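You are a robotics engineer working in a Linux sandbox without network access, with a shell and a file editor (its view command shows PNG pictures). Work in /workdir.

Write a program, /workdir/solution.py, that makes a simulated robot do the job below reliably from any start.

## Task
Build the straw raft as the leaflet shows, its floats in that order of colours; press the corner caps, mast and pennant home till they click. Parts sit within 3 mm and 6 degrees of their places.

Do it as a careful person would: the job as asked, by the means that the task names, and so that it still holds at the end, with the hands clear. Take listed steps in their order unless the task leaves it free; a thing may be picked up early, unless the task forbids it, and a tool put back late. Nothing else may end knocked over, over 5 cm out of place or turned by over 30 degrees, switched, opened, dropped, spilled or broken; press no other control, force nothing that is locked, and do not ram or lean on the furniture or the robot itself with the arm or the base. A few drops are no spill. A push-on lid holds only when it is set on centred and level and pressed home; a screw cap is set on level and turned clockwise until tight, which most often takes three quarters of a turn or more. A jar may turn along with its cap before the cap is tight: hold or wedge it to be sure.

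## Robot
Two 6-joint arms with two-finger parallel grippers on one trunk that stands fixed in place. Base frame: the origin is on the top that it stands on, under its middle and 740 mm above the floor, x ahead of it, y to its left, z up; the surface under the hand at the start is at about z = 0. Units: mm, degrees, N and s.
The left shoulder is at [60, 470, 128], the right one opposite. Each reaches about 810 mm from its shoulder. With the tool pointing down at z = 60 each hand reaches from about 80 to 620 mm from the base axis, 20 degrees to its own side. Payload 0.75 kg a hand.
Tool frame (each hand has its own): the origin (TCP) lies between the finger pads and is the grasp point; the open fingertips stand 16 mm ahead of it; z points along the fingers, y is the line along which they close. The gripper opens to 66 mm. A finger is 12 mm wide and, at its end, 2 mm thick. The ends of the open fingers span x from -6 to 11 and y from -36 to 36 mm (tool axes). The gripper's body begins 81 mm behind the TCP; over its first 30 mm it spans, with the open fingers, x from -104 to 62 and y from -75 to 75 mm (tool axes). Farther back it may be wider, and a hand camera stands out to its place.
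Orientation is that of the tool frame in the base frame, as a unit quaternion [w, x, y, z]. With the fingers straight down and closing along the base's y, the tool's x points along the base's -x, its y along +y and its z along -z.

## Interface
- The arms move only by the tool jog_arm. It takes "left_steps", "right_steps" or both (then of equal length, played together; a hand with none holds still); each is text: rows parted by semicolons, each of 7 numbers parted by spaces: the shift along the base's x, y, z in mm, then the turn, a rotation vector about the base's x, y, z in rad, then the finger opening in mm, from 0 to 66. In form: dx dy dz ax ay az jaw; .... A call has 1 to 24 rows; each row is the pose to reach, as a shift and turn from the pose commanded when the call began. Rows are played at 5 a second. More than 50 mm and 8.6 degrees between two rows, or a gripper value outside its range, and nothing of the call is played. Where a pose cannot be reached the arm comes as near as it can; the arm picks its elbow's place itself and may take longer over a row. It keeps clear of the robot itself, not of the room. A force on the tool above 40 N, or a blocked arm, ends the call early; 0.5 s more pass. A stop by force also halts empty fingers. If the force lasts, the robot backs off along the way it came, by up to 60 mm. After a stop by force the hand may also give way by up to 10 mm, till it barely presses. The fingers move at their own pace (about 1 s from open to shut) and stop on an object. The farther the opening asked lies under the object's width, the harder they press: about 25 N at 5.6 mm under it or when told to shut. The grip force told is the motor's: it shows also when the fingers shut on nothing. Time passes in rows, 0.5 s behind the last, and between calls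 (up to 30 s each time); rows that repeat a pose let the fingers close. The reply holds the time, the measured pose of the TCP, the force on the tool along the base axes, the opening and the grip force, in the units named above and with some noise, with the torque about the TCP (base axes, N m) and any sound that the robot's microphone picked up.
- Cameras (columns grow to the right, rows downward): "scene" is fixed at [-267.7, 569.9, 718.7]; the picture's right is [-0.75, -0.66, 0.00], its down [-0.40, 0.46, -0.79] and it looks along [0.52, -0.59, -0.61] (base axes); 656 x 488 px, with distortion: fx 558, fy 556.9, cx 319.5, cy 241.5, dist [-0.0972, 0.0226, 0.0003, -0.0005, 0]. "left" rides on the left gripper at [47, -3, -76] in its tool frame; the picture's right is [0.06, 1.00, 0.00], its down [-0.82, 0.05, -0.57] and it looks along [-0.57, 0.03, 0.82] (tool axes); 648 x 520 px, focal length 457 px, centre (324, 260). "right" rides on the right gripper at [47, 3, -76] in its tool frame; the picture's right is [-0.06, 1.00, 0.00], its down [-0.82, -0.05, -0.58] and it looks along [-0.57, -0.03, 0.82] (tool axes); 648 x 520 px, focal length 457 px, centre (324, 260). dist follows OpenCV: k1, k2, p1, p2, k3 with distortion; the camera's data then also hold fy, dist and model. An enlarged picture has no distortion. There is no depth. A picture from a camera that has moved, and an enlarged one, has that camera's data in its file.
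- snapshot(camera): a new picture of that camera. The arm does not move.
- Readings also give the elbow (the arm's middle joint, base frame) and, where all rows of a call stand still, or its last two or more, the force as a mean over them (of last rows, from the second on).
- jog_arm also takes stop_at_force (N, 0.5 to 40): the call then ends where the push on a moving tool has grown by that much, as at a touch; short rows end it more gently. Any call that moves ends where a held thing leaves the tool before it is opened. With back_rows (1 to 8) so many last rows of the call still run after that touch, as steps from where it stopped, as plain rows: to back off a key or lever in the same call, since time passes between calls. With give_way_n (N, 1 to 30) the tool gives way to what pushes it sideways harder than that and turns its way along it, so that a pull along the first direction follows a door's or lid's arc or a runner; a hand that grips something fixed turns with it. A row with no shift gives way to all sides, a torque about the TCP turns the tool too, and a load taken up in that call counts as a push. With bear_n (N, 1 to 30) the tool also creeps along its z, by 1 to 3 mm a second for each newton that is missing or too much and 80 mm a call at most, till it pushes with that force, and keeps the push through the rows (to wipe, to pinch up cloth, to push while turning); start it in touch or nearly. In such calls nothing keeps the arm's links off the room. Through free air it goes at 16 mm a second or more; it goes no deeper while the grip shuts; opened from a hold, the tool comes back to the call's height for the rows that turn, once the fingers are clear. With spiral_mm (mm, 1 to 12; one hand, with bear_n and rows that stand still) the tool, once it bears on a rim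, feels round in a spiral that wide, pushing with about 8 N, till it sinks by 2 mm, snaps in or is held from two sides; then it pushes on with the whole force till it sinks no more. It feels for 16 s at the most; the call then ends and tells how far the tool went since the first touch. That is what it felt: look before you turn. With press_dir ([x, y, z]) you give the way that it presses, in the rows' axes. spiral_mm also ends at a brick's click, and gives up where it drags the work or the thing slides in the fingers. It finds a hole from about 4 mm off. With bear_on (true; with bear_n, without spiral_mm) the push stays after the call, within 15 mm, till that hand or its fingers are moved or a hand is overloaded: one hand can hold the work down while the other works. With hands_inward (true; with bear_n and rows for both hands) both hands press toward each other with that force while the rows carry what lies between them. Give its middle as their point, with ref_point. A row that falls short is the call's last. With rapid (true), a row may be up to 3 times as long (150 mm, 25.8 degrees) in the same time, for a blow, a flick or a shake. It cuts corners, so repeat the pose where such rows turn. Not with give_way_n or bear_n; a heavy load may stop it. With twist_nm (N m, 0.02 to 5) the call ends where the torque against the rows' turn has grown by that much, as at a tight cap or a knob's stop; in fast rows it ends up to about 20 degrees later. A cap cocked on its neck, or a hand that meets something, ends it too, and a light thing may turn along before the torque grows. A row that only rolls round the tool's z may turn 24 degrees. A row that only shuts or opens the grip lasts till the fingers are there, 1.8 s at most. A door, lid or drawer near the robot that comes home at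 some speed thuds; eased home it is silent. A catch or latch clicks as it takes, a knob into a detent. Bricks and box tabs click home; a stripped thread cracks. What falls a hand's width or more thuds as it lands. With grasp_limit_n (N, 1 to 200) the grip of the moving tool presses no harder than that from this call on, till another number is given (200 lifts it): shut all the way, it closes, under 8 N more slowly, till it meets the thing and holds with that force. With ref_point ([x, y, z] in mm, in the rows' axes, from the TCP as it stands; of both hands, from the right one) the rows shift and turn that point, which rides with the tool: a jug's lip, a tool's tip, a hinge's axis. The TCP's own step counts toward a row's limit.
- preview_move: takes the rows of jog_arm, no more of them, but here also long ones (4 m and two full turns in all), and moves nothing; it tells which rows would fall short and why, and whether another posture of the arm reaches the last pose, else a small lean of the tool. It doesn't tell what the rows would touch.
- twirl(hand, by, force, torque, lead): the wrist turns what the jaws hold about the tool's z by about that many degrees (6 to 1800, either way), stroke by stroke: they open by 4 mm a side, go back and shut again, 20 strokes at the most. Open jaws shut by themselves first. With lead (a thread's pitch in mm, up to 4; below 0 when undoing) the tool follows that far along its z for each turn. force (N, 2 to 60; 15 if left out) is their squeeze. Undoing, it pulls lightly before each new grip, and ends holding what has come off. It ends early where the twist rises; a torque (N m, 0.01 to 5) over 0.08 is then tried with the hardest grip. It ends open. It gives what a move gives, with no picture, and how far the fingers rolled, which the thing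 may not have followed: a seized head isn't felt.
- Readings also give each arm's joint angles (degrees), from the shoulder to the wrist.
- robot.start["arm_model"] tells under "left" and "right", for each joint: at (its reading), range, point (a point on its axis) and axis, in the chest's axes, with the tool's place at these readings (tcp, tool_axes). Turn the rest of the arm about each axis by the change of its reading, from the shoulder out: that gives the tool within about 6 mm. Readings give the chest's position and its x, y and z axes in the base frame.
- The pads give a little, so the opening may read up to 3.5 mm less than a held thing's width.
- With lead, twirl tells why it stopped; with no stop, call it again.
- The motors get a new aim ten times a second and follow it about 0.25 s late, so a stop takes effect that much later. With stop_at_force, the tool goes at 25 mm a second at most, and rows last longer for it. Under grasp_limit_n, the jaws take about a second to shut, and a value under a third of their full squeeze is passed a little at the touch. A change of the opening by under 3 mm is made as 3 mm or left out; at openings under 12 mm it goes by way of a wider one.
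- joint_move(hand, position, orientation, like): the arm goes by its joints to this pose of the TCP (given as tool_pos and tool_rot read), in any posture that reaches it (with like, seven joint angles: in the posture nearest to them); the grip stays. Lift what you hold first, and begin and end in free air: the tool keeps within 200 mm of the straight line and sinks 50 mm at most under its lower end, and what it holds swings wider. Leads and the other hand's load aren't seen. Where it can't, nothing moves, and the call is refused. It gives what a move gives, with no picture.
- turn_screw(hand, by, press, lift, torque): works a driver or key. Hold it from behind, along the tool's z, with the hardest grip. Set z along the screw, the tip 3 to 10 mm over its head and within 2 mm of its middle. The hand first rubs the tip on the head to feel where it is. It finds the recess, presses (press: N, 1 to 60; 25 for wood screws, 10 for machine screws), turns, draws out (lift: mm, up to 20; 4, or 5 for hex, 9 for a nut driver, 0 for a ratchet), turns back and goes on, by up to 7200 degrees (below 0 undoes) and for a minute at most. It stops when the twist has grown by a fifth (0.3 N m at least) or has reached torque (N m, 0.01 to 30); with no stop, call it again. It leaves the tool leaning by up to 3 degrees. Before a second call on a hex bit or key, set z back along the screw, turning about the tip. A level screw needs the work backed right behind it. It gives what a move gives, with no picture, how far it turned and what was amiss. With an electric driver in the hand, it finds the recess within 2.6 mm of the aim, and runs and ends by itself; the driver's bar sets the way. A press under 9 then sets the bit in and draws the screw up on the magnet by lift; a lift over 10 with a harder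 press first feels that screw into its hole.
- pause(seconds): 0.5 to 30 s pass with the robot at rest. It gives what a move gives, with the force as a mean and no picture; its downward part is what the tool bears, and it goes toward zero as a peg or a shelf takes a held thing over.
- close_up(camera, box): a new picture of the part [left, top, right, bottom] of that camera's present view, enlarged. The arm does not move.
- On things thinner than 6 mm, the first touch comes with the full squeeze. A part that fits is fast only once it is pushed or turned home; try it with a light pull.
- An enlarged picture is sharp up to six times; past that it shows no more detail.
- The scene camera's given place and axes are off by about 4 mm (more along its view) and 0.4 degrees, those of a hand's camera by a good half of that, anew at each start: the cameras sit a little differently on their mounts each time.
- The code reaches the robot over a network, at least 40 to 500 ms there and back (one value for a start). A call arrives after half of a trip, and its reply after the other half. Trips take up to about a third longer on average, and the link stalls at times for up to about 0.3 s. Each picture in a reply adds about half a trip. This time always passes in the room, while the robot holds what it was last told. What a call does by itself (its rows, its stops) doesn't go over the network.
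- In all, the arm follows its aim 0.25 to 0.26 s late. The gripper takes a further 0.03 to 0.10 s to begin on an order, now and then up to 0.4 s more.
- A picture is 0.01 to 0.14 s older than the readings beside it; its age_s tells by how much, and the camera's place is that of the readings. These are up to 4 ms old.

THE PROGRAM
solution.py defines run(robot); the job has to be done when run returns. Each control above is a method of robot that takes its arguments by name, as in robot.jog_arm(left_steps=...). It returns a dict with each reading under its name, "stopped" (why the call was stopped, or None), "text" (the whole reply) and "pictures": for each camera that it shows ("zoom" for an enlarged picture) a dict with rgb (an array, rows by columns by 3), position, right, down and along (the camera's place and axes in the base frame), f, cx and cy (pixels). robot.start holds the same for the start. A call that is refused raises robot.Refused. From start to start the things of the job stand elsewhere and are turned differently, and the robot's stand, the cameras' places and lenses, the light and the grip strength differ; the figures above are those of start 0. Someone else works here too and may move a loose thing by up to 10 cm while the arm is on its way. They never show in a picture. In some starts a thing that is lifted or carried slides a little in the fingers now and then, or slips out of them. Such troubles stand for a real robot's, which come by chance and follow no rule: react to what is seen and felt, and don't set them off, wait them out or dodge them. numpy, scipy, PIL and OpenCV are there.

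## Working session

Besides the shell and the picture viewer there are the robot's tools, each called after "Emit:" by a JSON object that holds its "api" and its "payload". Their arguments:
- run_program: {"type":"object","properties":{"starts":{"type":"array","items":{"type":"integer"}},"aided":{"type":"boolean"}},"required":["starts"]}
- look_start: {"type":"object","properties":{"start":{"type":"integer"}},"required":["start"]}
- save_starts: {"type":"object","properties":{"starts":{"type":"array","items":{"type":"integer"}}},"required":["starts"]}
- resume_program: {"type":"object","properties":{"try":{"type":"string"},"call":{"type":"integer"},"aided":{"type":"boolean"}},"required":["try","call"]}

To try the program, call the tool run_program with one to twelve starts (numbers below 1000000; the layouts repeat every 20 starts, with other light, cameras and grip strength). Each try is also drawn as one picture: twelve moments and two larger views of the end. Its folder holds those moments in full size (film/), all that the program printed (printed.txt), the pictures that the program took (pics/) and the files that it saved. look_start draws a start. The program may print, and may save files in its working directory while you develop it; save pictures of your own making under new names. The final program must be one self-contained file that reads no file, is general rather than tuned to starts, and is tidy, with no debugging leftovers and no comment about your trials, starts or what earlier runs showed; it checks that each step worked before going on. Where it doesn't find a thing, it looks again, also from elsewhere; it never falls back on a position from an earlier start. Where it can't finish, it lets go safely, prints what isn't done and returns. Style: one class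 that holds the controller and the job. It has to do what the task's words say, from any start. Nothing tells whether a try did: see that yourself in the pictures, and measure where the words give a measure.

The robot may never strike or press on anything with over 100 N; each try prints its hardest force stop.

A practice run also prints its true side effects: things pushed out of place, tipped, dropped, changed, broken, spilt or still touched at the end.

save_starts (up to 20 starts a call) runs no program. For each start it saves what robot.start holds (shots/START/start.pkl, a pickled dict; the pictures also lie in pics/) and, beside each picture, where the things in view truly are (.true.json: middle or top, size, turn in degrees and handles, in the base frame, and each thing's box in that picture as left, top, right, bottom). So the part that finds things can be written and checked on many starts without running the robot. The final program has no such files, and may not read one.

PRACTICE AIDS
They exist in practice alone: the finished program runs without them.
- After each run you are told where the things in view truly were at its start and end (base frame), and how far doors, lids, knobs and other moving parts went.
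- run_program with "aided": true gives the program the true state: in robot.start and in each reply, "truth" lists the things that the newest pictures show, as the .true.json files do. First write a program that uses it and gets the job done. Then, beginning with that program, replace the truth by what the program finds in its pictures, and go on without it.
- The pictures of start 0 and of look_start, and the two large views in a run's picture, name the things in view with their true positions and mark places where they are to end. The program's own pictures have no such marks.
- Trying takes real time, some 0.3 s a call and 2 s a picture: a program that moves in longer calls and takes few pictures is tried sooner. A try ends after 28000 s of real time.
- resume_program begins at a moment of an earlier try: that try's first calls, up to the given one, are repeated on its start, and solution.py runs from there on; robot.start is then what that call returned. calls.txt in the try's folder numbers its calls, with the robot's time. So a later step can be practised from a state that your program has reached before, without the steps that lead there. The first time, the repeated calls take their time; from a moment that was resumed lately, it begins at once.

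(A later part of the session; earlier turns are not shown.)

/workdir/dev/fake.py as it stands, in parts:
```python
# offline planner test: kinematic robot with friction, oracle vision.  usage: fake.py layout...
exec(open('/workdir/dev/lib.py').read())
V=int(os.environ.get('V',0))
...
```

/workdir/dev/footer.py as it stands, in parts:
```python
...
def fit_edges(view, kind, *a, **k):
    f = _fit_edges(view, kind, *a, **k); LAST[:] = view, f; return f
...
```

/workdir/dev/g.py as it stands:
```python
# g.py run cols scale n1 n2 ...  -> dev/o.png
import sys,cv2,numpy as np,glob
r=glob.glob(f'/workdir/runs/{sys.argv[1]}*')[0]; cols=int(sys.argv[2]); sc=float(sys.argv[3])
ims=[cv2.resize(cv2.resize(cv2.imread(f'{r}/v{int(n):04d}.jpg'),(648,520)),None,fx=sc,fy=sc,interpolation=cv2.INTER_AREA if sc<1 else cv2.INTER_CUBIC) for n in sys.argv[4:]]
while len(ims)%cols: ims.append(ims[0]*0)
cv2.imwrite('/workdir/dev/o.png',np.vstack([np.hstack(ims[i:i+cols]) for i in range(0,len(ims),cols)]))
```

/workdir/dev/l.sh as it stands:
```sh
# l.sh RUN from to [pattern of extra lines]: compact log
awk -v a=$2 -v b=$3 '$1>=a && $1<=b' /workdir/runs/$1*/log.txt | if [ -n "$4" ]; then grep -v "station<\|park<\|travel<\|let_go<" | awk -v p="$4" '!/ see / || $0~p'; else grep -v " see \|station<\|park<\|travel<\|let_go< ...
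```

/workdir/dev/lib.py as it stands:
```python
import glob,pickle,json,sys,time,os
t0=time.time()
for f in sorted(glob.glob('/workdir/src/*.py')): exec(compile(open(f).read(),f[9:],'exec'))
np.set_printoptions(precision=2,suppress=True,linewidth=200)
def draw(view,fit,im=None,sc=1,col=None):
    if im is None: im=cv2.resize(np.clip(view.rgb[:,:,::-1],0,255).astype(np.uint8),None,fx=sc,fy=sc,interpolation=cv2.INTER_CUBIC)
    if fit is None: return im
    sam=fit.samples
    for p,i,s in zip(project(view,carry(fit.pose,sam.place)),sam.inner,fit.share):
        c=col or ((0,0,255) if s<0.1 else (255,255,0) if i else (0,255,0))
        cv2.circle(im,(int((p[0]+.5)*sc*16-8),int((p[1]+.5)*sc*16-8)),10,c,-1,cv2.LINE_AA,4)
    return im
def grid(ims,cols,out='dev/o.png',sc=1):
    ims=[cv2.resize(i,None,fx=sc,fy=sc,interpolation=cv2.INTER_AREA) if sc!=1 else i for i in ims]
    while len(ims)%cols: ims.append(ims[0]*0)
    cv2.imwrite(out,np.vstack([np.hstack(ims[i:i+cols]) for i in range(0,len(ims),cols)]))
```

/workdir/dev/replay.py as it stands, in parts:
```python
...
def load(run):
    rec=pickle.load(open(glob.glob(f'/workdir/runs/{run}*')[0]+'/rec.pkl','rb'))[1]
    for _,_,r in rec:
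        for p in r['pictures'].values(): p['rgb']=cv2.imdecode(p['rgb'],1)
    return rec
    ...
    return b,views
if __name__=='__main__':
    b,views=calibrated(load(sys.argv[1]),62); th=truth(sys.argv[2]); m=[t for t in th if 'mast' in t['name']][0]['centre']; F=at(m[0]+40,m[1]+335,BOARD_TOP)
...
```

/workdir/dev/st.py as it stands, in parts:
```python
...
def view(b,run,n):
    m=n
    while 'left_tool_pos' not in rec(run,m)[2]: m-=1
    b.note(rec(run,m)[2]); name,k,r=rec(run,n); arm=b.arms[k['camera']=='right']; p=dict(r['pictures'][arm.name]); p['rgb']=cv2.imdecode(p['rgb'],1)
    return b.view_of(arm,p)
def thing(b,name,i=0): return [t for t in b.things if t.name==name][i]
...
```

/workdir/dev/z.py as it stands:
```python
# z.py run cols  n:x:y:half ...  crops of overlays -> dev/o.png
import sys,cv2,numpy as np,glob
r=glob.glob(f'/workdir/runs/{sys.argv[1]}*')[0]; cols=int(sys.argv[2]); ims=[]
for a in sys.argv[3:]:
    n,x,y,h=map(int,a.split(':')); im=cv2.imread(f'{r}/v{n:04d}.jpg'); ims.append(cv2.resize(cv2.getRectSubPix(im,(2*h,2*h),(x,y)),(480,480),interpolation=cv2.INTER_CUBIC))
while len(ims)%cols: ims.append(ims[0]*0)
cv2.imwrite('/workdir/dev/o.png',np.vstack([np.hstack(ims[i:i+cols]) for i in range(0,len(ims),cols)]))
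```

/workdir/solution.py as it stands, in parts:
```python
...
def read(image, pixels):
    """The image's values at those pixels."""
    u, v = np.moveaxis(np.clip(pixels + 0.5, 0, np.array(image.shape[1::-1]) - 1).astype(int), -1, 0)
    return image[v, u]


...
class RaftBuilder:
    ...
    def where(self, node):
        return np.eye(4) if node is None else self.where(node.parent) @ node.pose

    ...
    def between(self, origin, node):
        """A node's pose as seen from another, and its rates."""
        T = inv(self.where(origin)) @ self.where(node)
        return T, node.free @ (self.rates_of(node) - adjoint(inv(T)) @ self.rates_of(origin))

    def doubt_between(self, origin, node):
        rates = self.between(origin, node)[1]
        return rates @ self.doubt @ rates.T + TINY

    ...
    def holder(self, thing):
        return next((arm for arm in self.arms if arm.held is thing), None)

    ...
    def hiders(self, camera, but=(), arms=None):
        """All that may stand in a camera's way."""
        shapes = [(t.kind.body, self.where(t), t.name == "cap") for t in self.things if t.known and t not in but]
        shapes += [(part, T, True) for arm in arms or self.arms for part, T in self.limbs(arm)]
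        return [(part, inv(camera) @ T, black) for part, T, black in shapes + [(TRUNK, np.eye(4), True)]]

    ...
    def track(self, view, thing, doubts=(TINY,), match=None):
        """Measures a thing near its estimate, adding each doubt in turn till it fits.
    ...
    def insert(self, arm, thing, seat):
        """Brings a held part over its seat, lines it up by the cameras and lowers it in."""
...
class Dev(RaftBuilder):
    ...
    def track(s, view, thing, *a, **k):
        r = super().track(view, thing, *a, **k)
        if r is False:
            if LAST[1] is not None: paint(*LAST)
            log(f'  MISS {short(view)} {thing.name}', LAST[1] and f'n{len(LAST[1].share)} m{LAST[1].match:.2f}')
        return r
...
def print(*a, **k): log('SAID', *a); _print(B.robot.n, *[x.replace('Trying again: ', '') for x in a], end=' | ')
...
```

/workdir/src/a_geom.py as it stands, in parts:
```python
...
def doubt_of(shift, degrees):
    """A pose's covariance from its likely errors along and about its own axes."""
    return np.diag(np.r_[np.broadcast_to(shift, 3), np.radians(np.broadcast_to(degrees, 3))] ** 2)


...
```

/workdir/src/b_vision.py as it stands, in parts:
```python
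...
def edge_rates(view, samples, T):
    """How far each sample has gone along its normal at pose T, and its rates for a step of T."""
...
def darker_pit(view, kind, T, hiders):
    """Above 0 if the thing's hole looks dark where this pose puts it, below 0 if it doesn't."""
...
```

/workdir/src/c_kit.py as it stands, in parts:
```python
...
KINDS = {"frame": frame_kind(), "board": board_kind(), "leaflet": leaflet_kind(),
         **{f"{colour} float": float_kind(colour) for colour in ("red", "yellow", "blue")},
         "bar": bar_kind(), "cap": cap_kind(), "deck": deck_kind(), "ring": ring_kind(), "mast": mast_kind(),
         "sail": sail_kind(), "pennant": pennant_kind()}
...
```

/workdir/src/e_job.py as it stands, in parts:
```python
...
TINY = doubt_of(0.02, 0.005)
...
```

View /workdir/dev/o2.png

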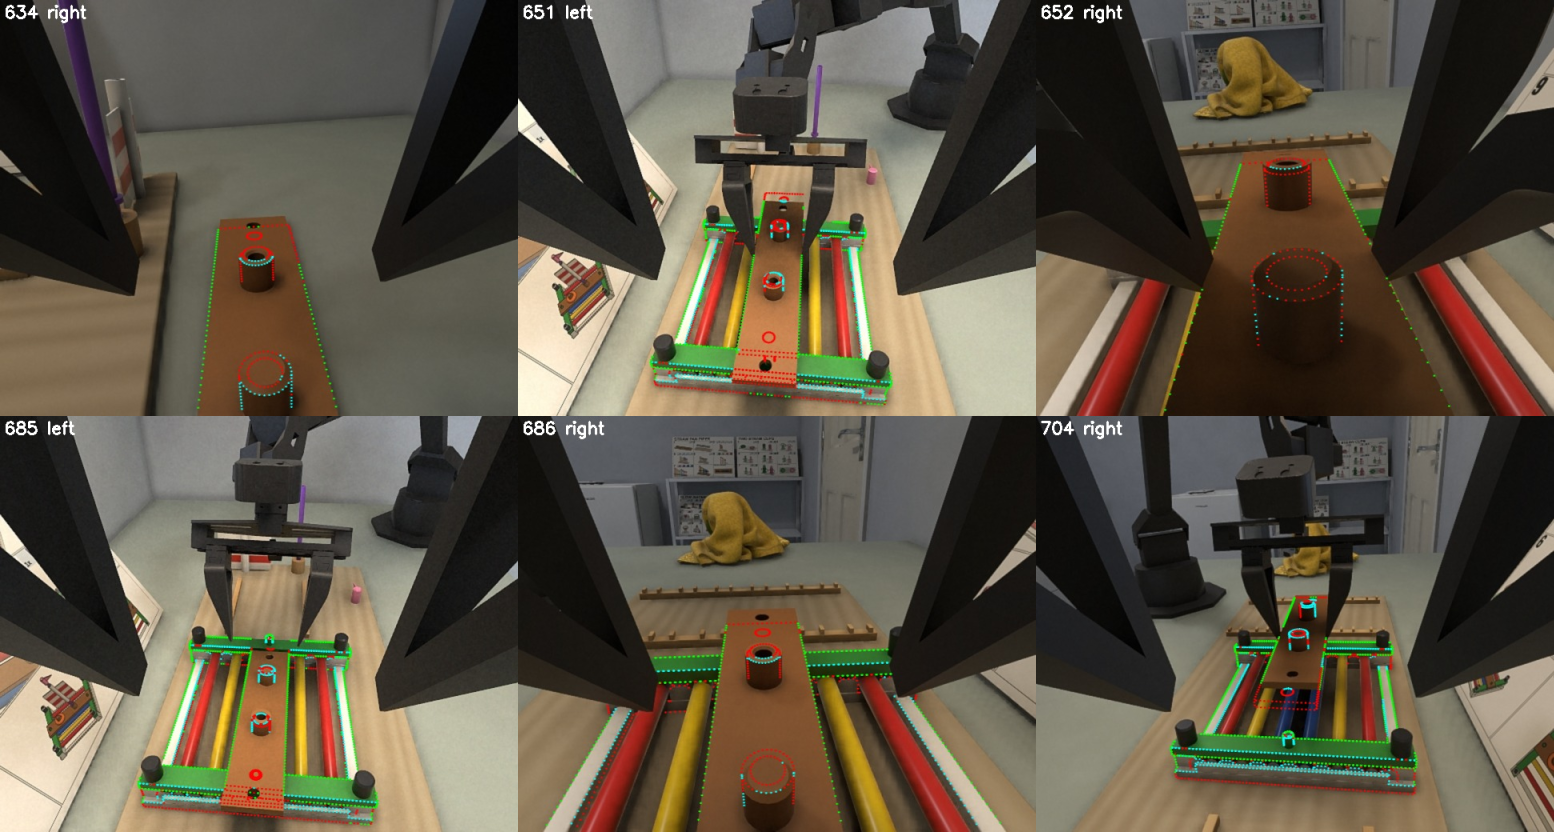

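View /workdir/dev/o.png

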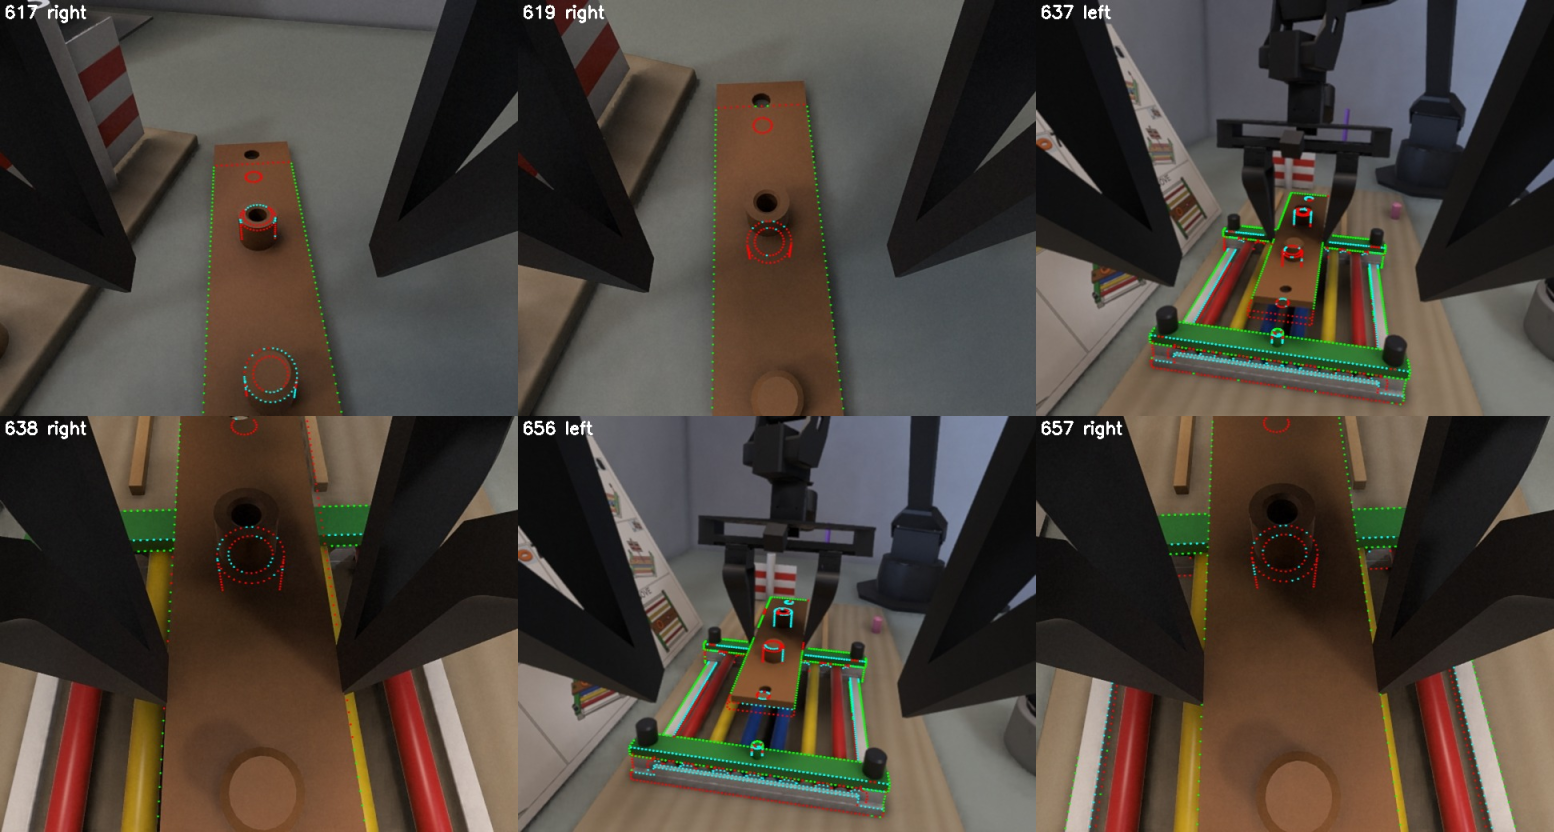

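```bash
cd /workdir && cat src/b_vision.py
```

```text
# ---------------------------------------------------------------- pictures
# A colour is a stretch in the plane of log(red / green) and log(blue / green), measured from the board's wood,
# which takes out the camera's cast. Hiders are (shape, pose in the camera's frame, whether it is black).

COLOURS = {
    "white": ((-0.16, 0.16), (-0.06, 0.17)), "wood": ((-0.02, 0.03), (0.09, -0.14)),
    "brown": ((0.21, -0.13), (0.42, -0.42)), "orange": ((0.42, -0.55), (0.85, -1.20)),
    "yellow": ((0.03, -0.65), (0.08, -1.60)), "red": ((0.75, 0.03), (1.50, 0.10)),
    "green": ((-0.38, -0.12), (-0.90, -0.65)), "blue": ((-0.40, 0.60), (-0.85, 0.95)),
    "purple": ((0.22, 0.62), (0.48, 1.05)), "pink": ((0.22, 0.32), (0.55, 0.38)),
}
WIDE = Record(f=457.0, centre=np.array([323.5, 259.5]), size=np.array([648, 520]))


def tint(rgb):
    light = np.log(rgb + 6)
    return light[..., 0] - light[..., 1], light[..., 2] - light[..., 1]


def likeness(view, rgb, colour, faded=0.0):
    """How surely each pixel has that colour, or that colour faded by so much, from 0 to 1."""
    light = rgb.max(-1) / view.wood.max()
    a, b = (own - wood for own, wood in zip(tint(rgb), tint(view.wood)))
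    if colour == "black":
        return np.clip((0.68 - light) / 0.25, 0, 1) * np.clip((0.42 - np.hypot(a + 0.1, b - 0.25)) / 0.15, 0, 1)
    apart = {}
    for name, ((a0, b0), (a1, b1)) in COLOURS.items():
        t = np.clip(((a - a0) * (a1 - a0) + (b - b0) * (b1 - b0)) / ((a1 - a0) ** 2 + (b1 - b0) ** 2), 0, 1)
        apart[name] = np.hypot(a - a0 - t * (a1 - a0), b - b0 - t * (b1 - b0))
    own = apart.pop(colour) - faded * max(np.hypot(*COLOURS[colour][0]) - 0.25, 0)
    sure = np.clip(0.5 + (np.min(list(apart.values()), axis=0) - own) / 0.1, 0, 1)
    return sure * np.clip((light - (0.3 if colour == "white" else 0.08)) / 0.15, 0, 1)


def wood_of(rgb):
    """The colour of the board in a picture that shows much of it: the warmer of its pale surfaces."""
    a, b = tint(rgb)
    pale = (np.abs(a - b - 0.4) < 0.3) & (np.abs(a + b + 0.08) < 0.2) & (rgb.max(-1) > 70)
    if pale.mean() < 0.02:
        return np.median(rgb, axis=(0, 1))
    return np.median(rgb[pale & (a - b >= np.median((a - b)[pale]))], axis=0)


def board_in(view):
    """The pixels of the board and of what lies on it, without the boards that are drawn on the leaflet."""
    wood = (likeness(view, view.rgb, "wood") > 0.5).astype(np.uint8)
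    _, labels, stats, _ = cv2.connectedComponentsWithStats(cv2.morphologyEx(wood, cv2.MORPH_OPEN, np.ones((5, 5))))
    large = (stats[labels, 4] > 0.25 * stats[1:, 4].max(initial=0)) & (labels > 0)
    wood &= cv2.dilate(large.astype(np.uint8), np.ones((71, 71)))
    return cv2.morphologyEx(wood, cv2.MORPH_CLOSE, np.ones((51, 51)))


def project(view, points):
    """Pixels of points given in the camera's frame."""
    return points[..., :2] / np.maximum(points[..., 2:], 1e-3) * view.f + view.centre


def sight_lines(view, pixels):
    return np.c_[(pixels - view.centre) / view.f, np.ones(len(pixels))]


def in_picture(view, points, margin=4):
    pixels = project(view, points)
    return (points[..., 2] > 15) & np.all((pixels > margin) & (pixels < view.size - margin), axis=-1)


def read(image, pixels):
    """The image's values at those pixels."""
    u, v = np.moveaxis(np.clip(pixels + 0.5, 0, np.array(image.shape[1::-1]) - 1).astype(int), -1, 0)
    return image[v, u]


def hidden(hiders, points, black=False):
    """Which points (in the camera's frame) are hidden; a black thing is also lost before another black one."""
    lost = np.zeros(len(points), bool)
    for part, T, is_black in hiders:
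        back = inv(T)
        lost[~lost] = blocked(part, back[:3, 3], carry(back, points[~lost]), 9.0 if black and is_black else 0.99)
    return lost


def silhouette(view, hiders):
    """The pixels that these shapes cover, with a margin."""
    mask = np.zeros(view.rgb.shape[:2], np.uint8)
    for part, T, _ in hiders:
        for s in part.solids:
            corners = carry(T, s.corners)
            if corners[:, 2].max() > 15:
                corners[:, 2] = np.maximum(corners[:, 2], 5)
                cv2.fillConvexPoly(mask, cv2.convexHull(np.rint(project(view, corners)).astype(np.int32)), 1)
    return cv2.dilate(mask, np.ones((7, 7))) > 0


def edge_samples(view, kind, T, hiders):
    """The edge points that the view should show of a thing whose pose in the camera's frame is T."""
    eye, columns = inv(T)[:3, 3], []
    for number, (part, colour) in enumerate(kind.parts):
        place, tangent, out, off, crease = contours(part, eye)
        keep = in_picture(view, carry(T, place))
        keep &= np.linalg.norm(np.cross(tangent, unit(place - eye)), axis=1) > 0.25
        keep[keep] = ~blocked(kind.body, eye, (place + 0.4 * off)[keep])
        place, tangent, out, crease = (column[keep] for column in (place, tangent, out, crease))
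        across = unit(np.cross(tangent, place - eye))
        across *= np.where((across * out).sum(1) < 0, -1, 1)[:, None]
        seen = carry(T, place)
        beside = across * (2.5 * seen[:, 2:] / view.f)
        sides = carry(T, np.vstack([place + 1.5 * beside, place - 1.5 * beside]))
        keep = ~hidden(hiders, sides, colour == "black").reshape(2, -1).any(0)
        inner = crease | blocked(part, eye, place + beside, 9.0)
        normal = unit((across @ T[:3, :3].T)[:, :2])
        columns.append([c[keep] for c in (place, project(view, seen), normal, inner, np.full(len(place), number))])
    place, pixel, normal, inner, owner = (np.concatenate(column) for column in zip(*columns))
    return Record(place=place, pixel=pixel, normal=normal, inner=inner, owner=owner)


def edge_scores(view, kind, samples, reach):
    """Along each sample's normal: the contrast, and how well each spot passes for that edge."""
    offsets = np.arange(-reach - 4, reach + 5)
    tangent = samples.normal[:, ::-1] * (1, -1)
    profile = 0
    for side in (-1.2, 0, 1.2):
        spots = (samples.pixel + side * tangent)[:, None] + offsets[:, None] * samples.normal[:, None]
        profile = profile + cv2.remap(view.rgb, spots.astype(np.float32), None, cv2.INTER_LINEAR,
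                                      borderMode=cv2.BORDER_REPLICATE) / 3
    contrast = np.linalg.norm(profile[:, 4:-2] - profile[:, 2:-4], axis=2)
    level = np.linalg.norm(profile, axis=2) + 1
    suits = np.zeros(contrast.shape)
    for number, (_, colour) in enumerate(kind.parts):
        mine = samples.owner == number
        like, nearly = likeness(view, profile[mine], colour), likeness(view, profile[mine], colour, 0.8)
        inside, outside = np.maximum(nearly[:, :-6], nearly[:, 1:-5]), np.minimum(like[:, 6:], like[:, 5:-1])
        brighter = np.log(level[mine, :-6] / level[mine, 6:]) * {"white": 1, "black": -0.4}.get(colour, 0)
        suits[mine] = np.where(samples.inner[mine, None], 0.6 * np.maximum(inside, outside),
                               inside * (1 - 0.85 * outside * np.clip(1 - brighter / 0.2, 0, 1)))
    strength = contrast / (4 + 0.07 * level[:, 3:-3])
    return contrast, suits * strength ** 2 / (1 + strength ** 2)


def edge_peaks(contrast, score, reach):
    """The best three edges along each normal: offsets in pixels, and scores."""
    before, here, after = contrast[:, :-2], contrast[:, 1:-1], contrast[:, 2:]
    peak = (here > before) & (here >= after)
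    offset = np.arange(-reach, reach + 1) + 0.5 * (after - before) / np.maximum(2 * here - before - after, 1e-6)
    score = score[:, 1:-1] * peak
    best = np.argsort(-score, axis=1)[:, :3]
    score = np.take_along_axis(score, best, 1)
    return np.where(score > 0, np.take_along_axis(offset, best, 1), 0), score


def edge_rates(view, samples, T):
    """How far each sample has gone along its normal at pose T, and its rates for a step of T."""
    seen = carry(T, samples.place)
    gone = ((project(view, seen) - samples.pixel) * samples.normal).sum(1)
    pull = np.c_[samples.normal, -(samples.normal * seen[:, :2]).sum(1) / seen[:, 2]] * (view.f / seen[:, 2:])
    pull = pull @ T[:3, :3]
    return gone, np.c_[pull, np.cross(samples.place, pull)]


def edge_weights(view, samples, share):
    """The samples' weight matrix as a diagonal less one rank: an outline may look a little swollen as a whole."""
    weight = share / ((0.45 + 0.15 * view.zoom) ** 2 * max(1.0, share.sum() / 40))
    outline = weight * ~samples.inner
    return weight, outline / np.sqrt(outline.sum() + 1 / (0.3 + 0.1 * view.zoom) ** 2)


def best_step(score, rates, strayed, root, reach, dice):
    """A random search, then a sweep along each axis, for the step that lays the most samples on edges."""
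    some = slice(None, None, len(rates) // 500 + 1)
    score, rates, origin = score[some].astype(np.float32), rates[some] @ root, np.linalg.solve(root, strayed)

    def ranked(tries):
        columns = np.clip(np.rint(tries @ rates.T).astype(int) + reach + 1, 0, score.shape[1] - 1)
        worth = soft[np.arange(len(rates)), columns].mean(1) - 0.002 * ((tries + origin) ** 2).sum(1)
        return tries[np.argsort(-worth)]

    best, spread = np.zeros(6), np.eye(6) * min(1.2, reach / 2 / np.linalg.norm(rates, axis=1).max())
    for blur in reach / np.array([7, 10, 14, 20, 30]):
        soft = cv2.GaussianBlur(cv2.dilate(score, np.ones((1, 2 * int(blur) + 1))), (0, 1), max(blur, 0.7))
        soft[:, [0, -1]] = 0
        elite = ranked(best + np.vstack([np.zeros(6), dice.normal(size=(500, 6))]) @ spread.T)[:20]
        best = elite[0]
        spread = np.linalg.cholesky((elite - best).T @ (elite - best) / 20 + 0.02 * spread @ spread.T)
    for axis in unit(np.linalg.inv(root).T):
        best = ranked(best + np.outer(np.linspace(-3, 3, 81), axis))[0]
    return root @ best


def fit_edges(view, kind, expected, doubt, hiders, start=None):
    """Fits a thing's pose (in the camera's frame; doubt is its covariance) to the edges in the picture. Gives the
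    pose, what the picture tells of it (an information matrix) and how well the edges match; None if too few show."""
    doubt = kind.free @ doubt @ kind.free + 1e-9 * np.eye(6)
    firmness, root, dice = np.linalg.inv(doubt), np.linalg.cholesky(doubt), np.random.default_rng(0)
    T, reach = (expected, None) if start is None else (start, 5)
    for _ in range(7):
        samples = edge_samples(view, kind, T, hiders)
        if len(samples.place) < kind.enough:
            return None
        rates = edge_rates(view, samples, T)[1]
        if reach is None:
            reach = int(np.clip(2.5 * np.linalg.norm(rates @ root, axis=1).max(), 4, 60))
        contrast, score = edge_scores(view, kind, samples, reach)
        if reach > 5:
            T = T @ step(best_step(score, rates, unstep(inv(expected) @ T), root, reach, dice))
            reach = reach // 2 if reach > 20 else 5
            continue
        offset, score = edge_peaks(contrast, score, reach)
        for width in np.array([2.5, 1.8, 1.2, 0.9, 0.9]) * view.zoom ** 0.3:
            gone, rates = edge_rates(view, samples, T)
            miss = offset - gone[:, None]
            share = score / (1 + (miss / width) ** 2) ** 2
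            best = share.argmax(1)[:, None]
            miss, share = np.take_along_axis(miss, best, 1)[:, 0], np.take_along_axis(share, best, 1)[:, 0]
            weight, swell = edge_weights(view, samples, share)
            weighted = rates.T * weight - np.outer(rates.T @ swell, swell)
            info = weighted @ rates
            T = T @ step(np.linalg.solve(info + firmness, weighted @ miss - firmness @ unstep(inv(expected) @ T)))
        if np.percentile(np.abs(gone), 90) < 1.0:
            break
    met = (np.abs(miss) < 1.7 * width) & (share > 0.1)
    outline = ~samples.inner if (~samples.inner).sum() >= 8 else np.ones(len(met), bool)
    return Record(pose=T, info=info, match=met[outline].mean(), worth=share.mean(), samples=samples, share=share)


def darker_pit(view, kind, T, hiders):
    """Above 0 if the thing's hole looks dark where this pose puts it, below 0 if it doesn't."""
    if kind.pit is None or angle(-(T @ kind.pit)[:3, 3], (T @ kind.pit)[:3, 2]) > 72:
        return 0.0
    rings = [carry(T @ kind.pit, spokes(16) * radius) for radius in (3.0, 6.8)]
    if hidden(hiders, rings[1]).mean() > 0.2:
        return 0.0
    hole, face = (np.percentile(read(view.rgb, project(view, ring)).sum(1), rank) for ring, rank in zip(rings, (30, 50)))
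    return float(np.clip(0.72 - hole / face, -0.2, 0.2))


def explained(view, blob, points):
    """The share of a blob of pixels that each set of points covers."""
    gaps = np.linalg.norm(project(view, points)[..., None, :] - blob[::len(blob) // 60 + 1], axis=-1).min(-2)
    return np.mean(1 / (1 + (gaps / (1.5 + np.sqrt(len(blob) / 40))) ** 4), axis=-1)


def guess_pose(view, kind, rest, camera, like, blob, ground, dice):
    """The pose, resting on the map of the ground, that lays the thing best on a blob of pixels; and how well."""
    probes = carry(rest, kind.probes)
    poses, size = about(2, dice.uniform(0, 360, 2000)), np.ptp(probes[:, :2], axis=0).max()
    pinned = carry(poses, probes[dice.integers(len(probes), size=(len(poses), 1))])[:, 0]
    rays = sight_lines(view, blob[dice.integers(len(blob), size=len(poses))]) @ camera[:3, :3].T
    level = np.full(len(poses), BOARD_TOP)
    for _ in range(2):
        along = (level + pinned[:, 2] - camera[2, 3]) / np.minimum(rays[:, 2], -0.05)
        poses[:, :2, 3] = (camera[:3, 3] + rays * along[:, None] - pinned)[:, :2]
        level = ground[cells(carry(poses, probes))].max(1)
    for spread in (5.0, 2.5, 1.2, 0):
        poses[:, 2, 3] = ground[cells(carry(poses, probes))].max(1)
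        seen = carry(inv(camera) @ poses, probes)
        cover = np.where(in_picture(view, seen), read(like, project(view, seen)), 0.3).mean(1)
        best = np.argsort(-cover)[:80]
        best = best[np.argsort(-cover[best] - explained(view, blob, seen[best]))[:20]]
        if not spread:
            return poses[best[0]] @ rest, cover[best[0]]
        nudges = about(2, dice.normal(0, spread * 115 / size, (30, 20)))
        nudges[..., :2, 3] = dice.normal(0, spread, (30, 20, 2))
        nudges[0] = np.eye(4)
        poses = (poses[best] @ nudges).reshape(-1, 4, 4)


def resting_doubt(kind, T, ground):
    """The doubt of a guessed pose: on uneven ground a thing may lie lower, and lean."""
    probes = carry(T, kind.probes)
    uneven = np.ptp(ground[cells(probes[:, None] + 3 * spokes(4))])
    axes = T[:3, np.argsort(-np.abs(T[2, :3]))[1]]
    level = pose(shift=carry(T, kind.centre)) @ about(2, heading(axes))
    length, breadth = np.ptp(carry(inv(level), probes)[:, :2], axis=0)
    leans = np.minimum(1.5 + 35 * uneven / np.array([breadth, length]), 12)
    turn = np.clip(250 / max(length, breadth), 2, 15)
    return doubt_at(doubt_of((3.5, 3.5, 0.8 + 0.5 * uneven), (*leans, turn)), inv(level) @ T)
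```

```bash
cd /workdir && cat > dev/shadow.py <<'E'
# shadow(run, hook): replays a recorded run through its own solution.py; hook(ns) may patch the namespace first
import glob, pickle, cv2, os, sys, numpy as np, builtins, tempfile
def shadow(run, hook):
    d=glob.glob(f'/workdir/runs/{run}*')[0]; src=open(d+'/solution.py').read().split('# ================= dev footer')[0]
    rec=pickle.load(open(d+'/rec.pkl','rb'))[1]
    def un(r): return {**r,'pictures':{c:{**p,'rgb':cv2.imdecode(p['rgb'],1)} for c,p in r['pictures'].items()}}
    class R:
        class Refused(Exception): pass
        n=0; start=un(rec[0][2])
        def __getattr__(s,name):
            def f(**k):
                s.n+=1
                if s.n>=len(rec) or rec[s.n][0]!=name: raise StopIteration(f'diverged at {s.n}')
                return un(rec[s.n][2])
            return f
    ns={'print':lambda *a,**k:None}; exec(src,ns); r=R(); ns['robot']=r; hook(ns)
    try: ns['run'](r)
    except StopIteration as e: print(run,e)
E
cat > dev/dump.py <<'E'
# dump.py RUN: every track() of a long thing -> /tmp/dump/RUN.pkl
sys_path=__import__('sys').path.insert(0,'/workdir/dev')
from shadow import *
run=sys.argv[1]; out=[]; ims={}
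def hook(ns):
    C=ns['RaftBuilder']; track=C.track
    def t(s,view,thing,doubts=None,match=None):
        doubts=doubts or (ns['TINY'],); cam=view.arm.camera; n=ns['robot'].n
        e=dict(n=n,name=thing.name,T=s.between(cam,thing)[0],doubt=s.doubt_between(cam,thing),doubts=doubts,hiders=s.hiders(s.where(cam),[thing]),held=bool(s.holder(thing)),own=view.arm.held is thing,seat=bool(thing.seat),cam=s.where(cam))
        r=track(s,view,thing,doubts,match); e.update(r=r,T1=s.between(cam,thing)[0],view=id(view))
        if thing.name not in('board','leaflet','frame'):
            ims[id(view)]=view; out.append(e)
        return r
    C.track=t
shadow(run,hook)
views={k:{**{a:b for a,b in vars(v).items() if a!='arm'},'rgb':v.rgb.astype(np.float16)} for k,v in ims.items()}
os.makedirs('/tmp/dump',exist_ok=True); pickle.dump((out,views),open(f'/tmp/dump/{run}.pkl','wb')); print(run,len(out))
E
nproc; for r in 023_start51 023_start41 023_start48 023_start54 023_start43 023_start57 022_start59 022_start42; do OMP_NUM_THREADS=1 python3 dev/dump.py $r & done; wait; du -sh /tmp/dump
```

```text
2
023_start41 357
023_start48 537
023_start51 303
022_start42 551
023_start54 544
1.4G	/tmp/dump
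```

```bash
cd /workdir && python3 dev/z.py 023_start51 2 8:324:260:324 27:324:260:324 >/dev/null 2>&1; python3 dev/g.py 023_start51 2 1 8 27 && cp dev/o.png dev/o2.png; python3 dev/g.py 023_start41 2 1 38 40; python3 -c "
import cv2,numpy as np
cv2.imwrite('dev/o.png',np.vstack([cv2.imread('dev/o2.png'),cv2.imread('dev/o.png')]))"
```

```text
(no output)
```

View /workdir/dev/o.png

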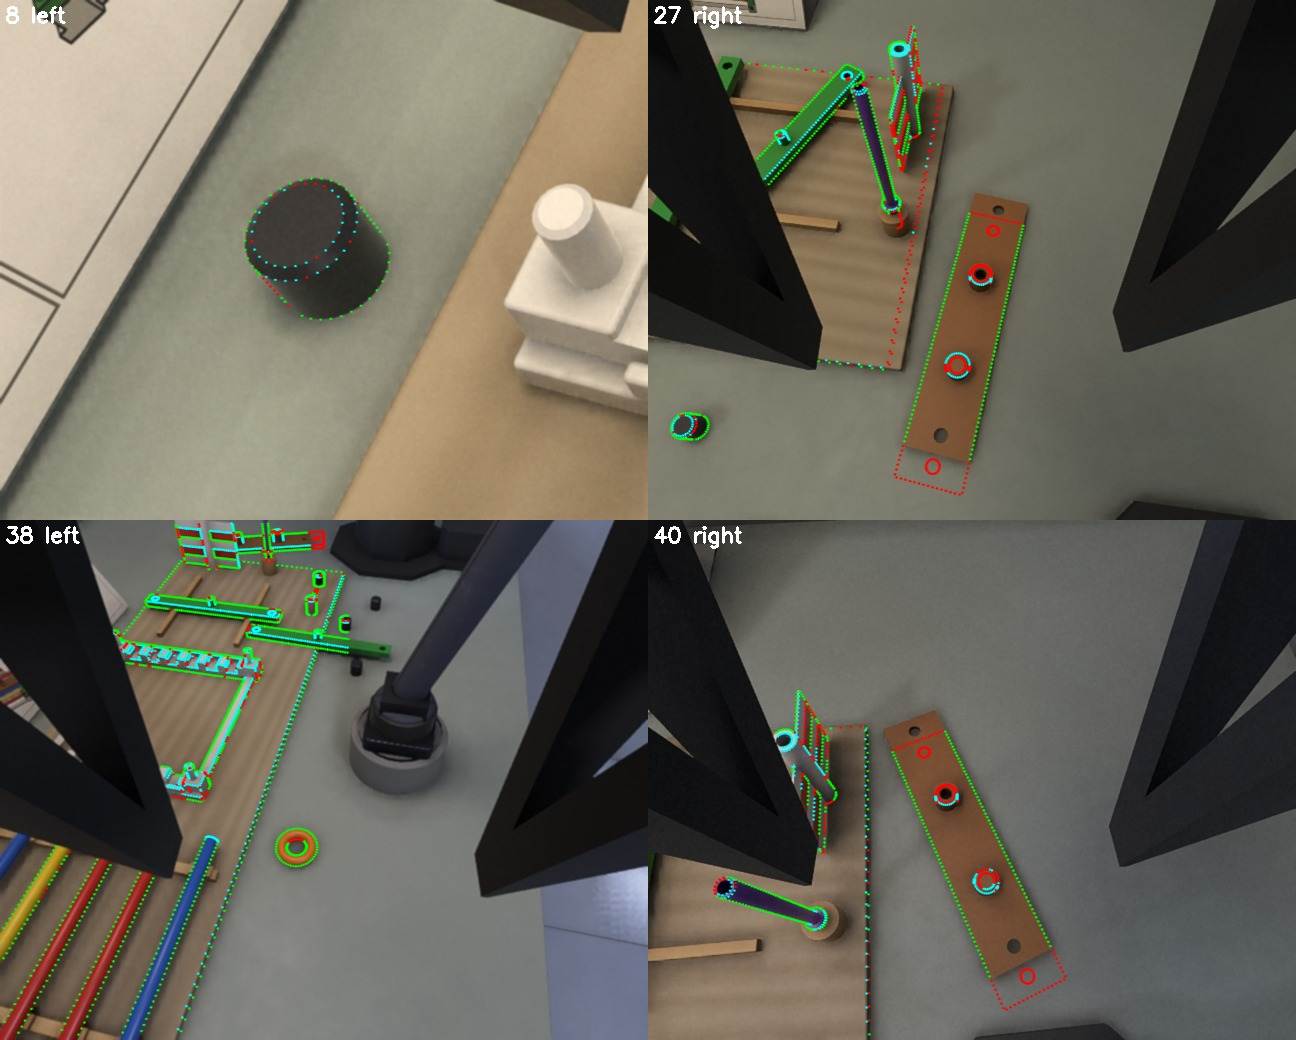

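```bash
cd /workdir && cat > dev/ends.py <<'E'
exec(open('/workdir/dev/lib.py').read())
from collections import defaultdict
def load(run):
    out,views=pickle.load(open(f'/tmp/dump/{run}.pkl','rb'))
    for e in out:
        yield e,Record(**{**views[e['view']],'rgb':views[e['view']]['rgb'].astype(np.float32)})
if __name__=='__main__':
  for run in sys.argv[1:]:
    rows=defaultdict(list)
    for e,v in load(run):
        k=KINDS[e['name']]; nm=e['name'].split()[-1]
        if nm not in('deck','bar','float','mast','sail') or not e['r']: continue
        f=fit_edges(v,k,e['T1'],TINY*25,e['hiders'])
        if f is None: continue
        ax=2 if nm in('mast','sail') else 0
        r=edge_rates(v,f.samples,f.pose)[1][:,:3]; w=(r[:,ax]/np.linalg.norm(r,axis=1))**2
        end=(w>0.1)&~f.samples.inner
        rows[nm].append((e['n'],end.sum(),(f.share[end]>0.1).mean() if end.any() else 1,'o' if e['own'] else 'h' if e['held'] else 's' if e['seat'] else 'l'))
    print('==',run)
    for nm,rs in rows.items():
        use=[r for r in rs if r[1]>=10]
        print(nm,len(rs),len(use),'low:',*[f'{n}{t}:{c}/{m:.2f}' for n,c,m,t in use if m<0.4])
E
for r in 023_start51 023_start41 023_start48 023_start54 022_start42; do python3 dev/ends.py $r; done | cut -c1-500
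```

```text
== 023_start51
bar 92 70 low:
sail 2 2 low:
float 57 0 low:
deck 19 17 low: 27l:30/0.00 29l:15/0.00 31l:17/0.00 634l:15/0.13 651h:30/0.00 655h:30/0.00 685l:15/0.13 686l:15/0.00 704h:30/0.13 705o:15/0.00 713h:30/0.03 738h:30/0.00 739o:15/0.00 752h:29/0.07 775h:29/0.00 776o:15/0.00 787h:30/0.10
mast 1 1 low:
== 023_start41
float 75 0 low:
bar 94 68 low:
sail 6 5 low:
mast 5 2 low:
deck 12 9 low: 40l:30/0.00 617l:15/0.00 619l:15/0.13
== 023_start48
bar 113 77 low: 7l:23/0.00 32l:28/0.07 34l:26/0.15 36l:22/0.32
float 92 0 low:
sail 15 11 low:
deck 42 25 low:
mast 18 10 low:
== 023_start54
bar 120 90 low:
float 85 0 low:
deck 42 33 low:
mast 21 10 low:
sail 14 11 low:
== 022_start42
bar 109 88 low:
deck 47 42 low: 684l:17/0.35
sail 20 18 low:
float 73 0 low:
mast 24 18 low:
```

```bash
cd /workdir && W=230 bash dev/l.sh 023_start48 500 604 | grep -v "ends cap" | head -40;  W=230 bash dev/l.sh 023_start54 775 817 "sail"
```

```text
503 ease 0: 68/1.2s1.0 41/3.9 28/1.5 20/1.0 16/0.9 14/0.9 10/0.6 7/0.3 6/0.0 3/0.2 -0/0.5
504 grasp<491 left cap k0 tcp[201 203 24] lean10 w15.1 f[ 2 -1 8]
514 ease 27: 35/0.9s1.2 32/2.2 31/1.4 31/0.4 29/0.5 28/0.5
523 ease 14: 28/0.5 25/0.4 23/0.1 22/0.1 19/0.4 19/0.2 16/0.2 16/0.7s0.7 12/0.8s0.7
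534 ease 14: 35/1.3s0.8 33/1.4 32/2.6 29/1.7 22/1.4 20/1.3 20/0.9 20/0.7 18/1.6 16/1.2 15/0.3
540 ease 3: 15/0.3 11/0.6 10/0.3 9/0.6 6/0.4 4/0.2 2/0.3
540 ease 2: 2/0.3
551 press 67.1F6 66.6F13 66.4F16 66.2F19 65.3F20 63.3F22 60.0F21 59.9F17 60.0F11 60.0F10 60.1F6 60.1F4
556 insert<505 left cap -> ERR the cap has not clicked tcp[461 107 110] lean11 w65.9 f[10 -7 -2]
556 SAID Trying again: the cap has not clicked.
556 ADVANCE cap
575 ease 0: 51/1.6 37/2.6 34/2.3 28/0.9 21/1.1 15/0.7 11/1.3 8/2.2 6/0.8 4/0.4 4/0.0 4/0.9 3/2.5F8 3/3.8F9 3/4.2s0.6F13 3/4.2s0.7F14 3/3.4s1.1F14 3/2.9s1.3F16
579 push_home<556 cap cap -> ERR the cap has not clicked 
579 SAID Trying again: the cap has not clicked.
579 ADVANCE cap
596 ease 0: 55/1.5 50/4.2s1.3 36/2.9 30/1.9 22/0.4 16/0.0 14/0.1 12/1.4 10/2.6 10/3.0 7/0.1 7/0.5 3/0.3 2/0.5 2/1.1s0.7F7 2/1.3s0.9F9
604 !! heard: snap
777 MISS l777 sail n102 m0.37
778 see r778 sail n187 m0.57 d[-0.3 -0.6 0.2][-0.1 0.8 1.2] sd1.6>[0.1 0.1 0.1][0.1 0.1 0.1]
784 ease 130: 139/8.1s1.9 141/2.7F9 138/3.0F9 137/1.1 135/0.3F10 131/0.6F10 129/0.1F10
785 MISS l785 sail n118 m0.30
786 see r786 sail n187 m0.61 d[0.1 0.6 0.2][ 0.3 -0.4 -0.8] sd0.6>[0.2 0.1 0.2][0.1 0.1 0.1]
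792 ease 117: 129/1.0F10 127/1.0F8 126/0.4F9 122/0.5F8 119/0.8s0.7 118/0.6F7 114/0.4F8
796 ease 106: 114/0.4F8 113/0.3F8 111/0.7F8 107/0.6F7 105/0.5F8
811 ease 2: 105/0.5F8 79/0.8 55/0.5 39/1.0 29/1.0s0.6 23/1.3s0.7 21/0.8s1.0 18/0.5s1.0 16/0.7s0.9 16/0.7s1.0 12/0.4s1.0 10/0.4s1.0 7/0.4s1.2 5/0.7s1.2 4/0.5s1.1 3/1.2s1.3
815 see l815 sail n354 m0.60 d[ 2.4 0.1 -2.6][ 0.4 1.5 22.1] sd1.7>[1. 0.6 0.3][0.3 0.3 0.3]
816 see r816 sail n198 m0.78 d[ 0.5 -0.1 0.1][0.4 0.7 0.7] sd1.0>[0.1 0.2 0.2][0.2 0.1 0.1]
816 misfit sail [ 0.8 -0.4 0. ] 21.4
816 insert<775 right sail -> ERR the sail sits 0.9 mm and 21 degrees off tcp[298 -6 226] lean33 w65.7 f[ 6 12 2]
816 SAID Trying again: the sail sits 0.9 mm and 21 degrees off.
816 ADVANCE sail
816 misfit sail [ 0.8 -0.4 0. ] 21.4
```

```bash
cd /workdir && cat > dev/t24.py <<'E'
__name__='x'; exec(open('/workdir/dev/ends.py').read())
for run in sys.argv[1:]:
    o=[];fl=[]
    for e,v in load(run):
        k=KINDS[e['name']]
        if e['name']=='deck' and e['r']:
            fs=[fit_edges(v,k,e['T1']@t,doubt_of(.3,.5),e['hiders']) for t in (np.eye(4),k.flip)]
            a,b=(f.worth+darker_pit(v,k,f.pose,e['hiders']) if f else 0 for f in fs)
            o.append(f"{'o' if e['own'] else 'h' if e['held'] else 's' if e['seat'] else 'l'}{a-b:.2f}".replace('0.','.'))
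        if 'float' in e['name'] and e['r'] and not e['seat']:
            f=fit_edges(v,k,e['T1'],TINY*25,e['hiders'])
            if f:
                r=edge_rates(v,f.samples,f.pose)[1][:,:3]; end=((r[:,0]/np.linalg.norm(r,axis=1))**2>0.1)&~f.samples.inner
                if end.sum()>=3: fl.append(f"{end.sum()}/{(f.share[end]>0.1).mean():.1f}")
    print(run,*o); print(' floats',*fl)
E
python3 dev/t24.py 023_start48 023_start54 022_start42
```

```text
023_start48 l.46 l.47 l.27 l.16 l-.00 l.50 h.45 o.51 h.47 l.47 l.54 s.42 s.42 s.01 s-.00 s.40 s.40 s.24 s.24 s.44 s.44 s.46 s.46 s.47 s.48 s.25 s.25 s.39 s.40 s.39 s.44 s.50 s.13 s.30 s-.01 s.31 s.31 s-.00 s.28 s.48 s.51 s.51
 floats
023_start54 l.47 l.07 l-.00 l.00 l-.00 l.11 h.51 o-.00 h.51 l.51 l-.14 s.05 s.05 s.41 s.40 s.17 s.17 s.49 s.49 s.10 s.10 s.48 s.48 s.11 s.19 s.48 s.48 s.26 s.26 s.24 s.25 s.46 s.46 s.47 s.44 s.44 s.46 s.00 s.51 s.51 s.10 s.09
 floats
022_start42 l.50 l.44 l.48 l.46 l.45 l.46 l.46 l.28 l.46 l.43 l.46 l.44 h.46 o.41 h.46 l.47 l.45 s.25 s.25 s-.04 s-.07 s.06 s.06 s.46 s.46 s-.33 s-.33 s.46 s.46 s.29 s.33 s.47 s.47 s.44 s.44 s.08 s-.12 s.45 s.49 s.32 s.09 s.09 s.09 s.31 s.31 s.09 s.09
 floats
```

```bash
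cd /workdir && cat > dev/t25.py <<'E'
__name__='x'; exec(open('/workdir/dev/ends.py').read())
rows=defaultdict(list)
for run in sys.argv[1:]:
    for e,v in load(run):
        k=KINDS[e['name']]; nm=e['name'].split()[-1]
        if nm not in('deck','bar','float','mast','sail','pennant','cap','ring') or not e['r']: continue
        f=fit_edges(v,k,e['T1'],TINY*25,e['hiders'])
        if f is None: continue
        ax=np.ptp(k.cloud,axis=0).argmax()
        r=edge_rates(v,f.samples,f.pose)[1][:,:3]; end=(r[:,ax]/np.linalg.norm(r,axis=1))**2>0.1
        tag='o' if e['own'] else 'h' if e['held'] else 's' if e['seat'] else 'l'
        if (end&~f.samples.inner).sum()>=10: rows[nm,'out'].append((f.share[end&~f.samples.inner]>0.1).mean())
        elif end.sum()>=10: rows[nm,'in',tag].append((f.share[end]>0.1).mean())
for k,r in sorted(rows.items()): print(k,len(r),np.sort(r)[:9].round(2).tolist(),round(np.median(r),2))
E
python3 dev/t25.py 023_start48 023_start54 022_start42
```

```text
('bar', 'in', 'l') 28 [0.22, 0.53, 0.61, 0.71, 0.72, 0.76, 0.78, 0.78, 0.8] 0.86
('bar', 'in', 'o') 6 [0.83, 0.85, 0.9, 0.93, 1.0, 1.0] 0.92
('bar', 'in', 's') 20 [0.53, 0.61, 0.67, 0.67, 0.68, 0.69, 0.72, 0.75, 0.76] 0.77
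('bar', 'out') 255 [0.0, 0.07, 0.15, 0.32, 0.57, 0.69, 0.71, 0.72, 0.76] 1.0
('cap', 'in', 'l') 4 [0.91, 0.92, 1.0, 1.0] 0.96
('cap', 'in', 'o') 1 [1.0] 1.0
('cap', 'in', 's') 2 [0.53, 0.67] 0.6
('cap', 'out') 176 [0.29, 0.47, 0.5, 0.5, 0.5, 0.5, 0.52, 0.52, 0.52] 1.0
('deck', 'in', 'o') 2 [0.18, 0.37] 0.27
('deck', 'in', 's') 24 [0.15, 0.33, 0.39, 0.39, 0.4, 0.41, 0.42, 0.44, 0.46] 0.55
('deck', 'out') 100 [0.35, 0.47, 0.5, 0.54, 0.63, 0.64, 0.73, 0.75, 0.76] 0.96
('float', 'in', 'h') 33 [0.62, 0.68, 0.69, 0.71, 0.72, 0.73, 0.73, 0.73, 0.76] 0.81
('float', 'in', 'l') 155 [0.5, 0.58, 0.6, 0.67, 0.67, 0.67, 0.67, 0.69, 0.69] 0.86
('float', 'in', 'o') 6 [0.54, 0.9, 1.0, 1.0, 1.0, 1.0] 1.0
('float', 'in', 's') 7 [0.0, 0.0, 0.0, 0.0, 0.0, 0.4, 0.62] 0.0
('mast', 'in', 'l') 2 [0.89, 0.94] 0.92
('mast', 'in', 's') 19 [0.3, 0.41, 0.47, 0.47, 0.47, 0.53, 0.58, 0.6, 0.61] 0.62
('mast', 'out') 38 [0.46, 0.47, 0.5, 0.55, 0.56, 0.57, 0.59, 0.6, 0.63] 0.72
('pennant', 'out') 41 [0.6, 0.71, 0.75, 0.75, 0.76, 0.76, 0.78, 0.8, 0.84] 0.91
('ring', 'out') 42 [0.43, 0.6, 0.67, 0.67, 0.68, 0.7, 0.71, 0.72, 0.73] 0.83
('sail', 'in', 'l') 2 [0.73, 1.0] 0.87
('sail', 'in', 's') 2 [0.56, 0.69] 0.62
('sail', 'out') 43 [0.21, 0.41, 0.44, 0.46, 0.46, 0.46, 0.48, 0.48, 0.51] 0.62
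```

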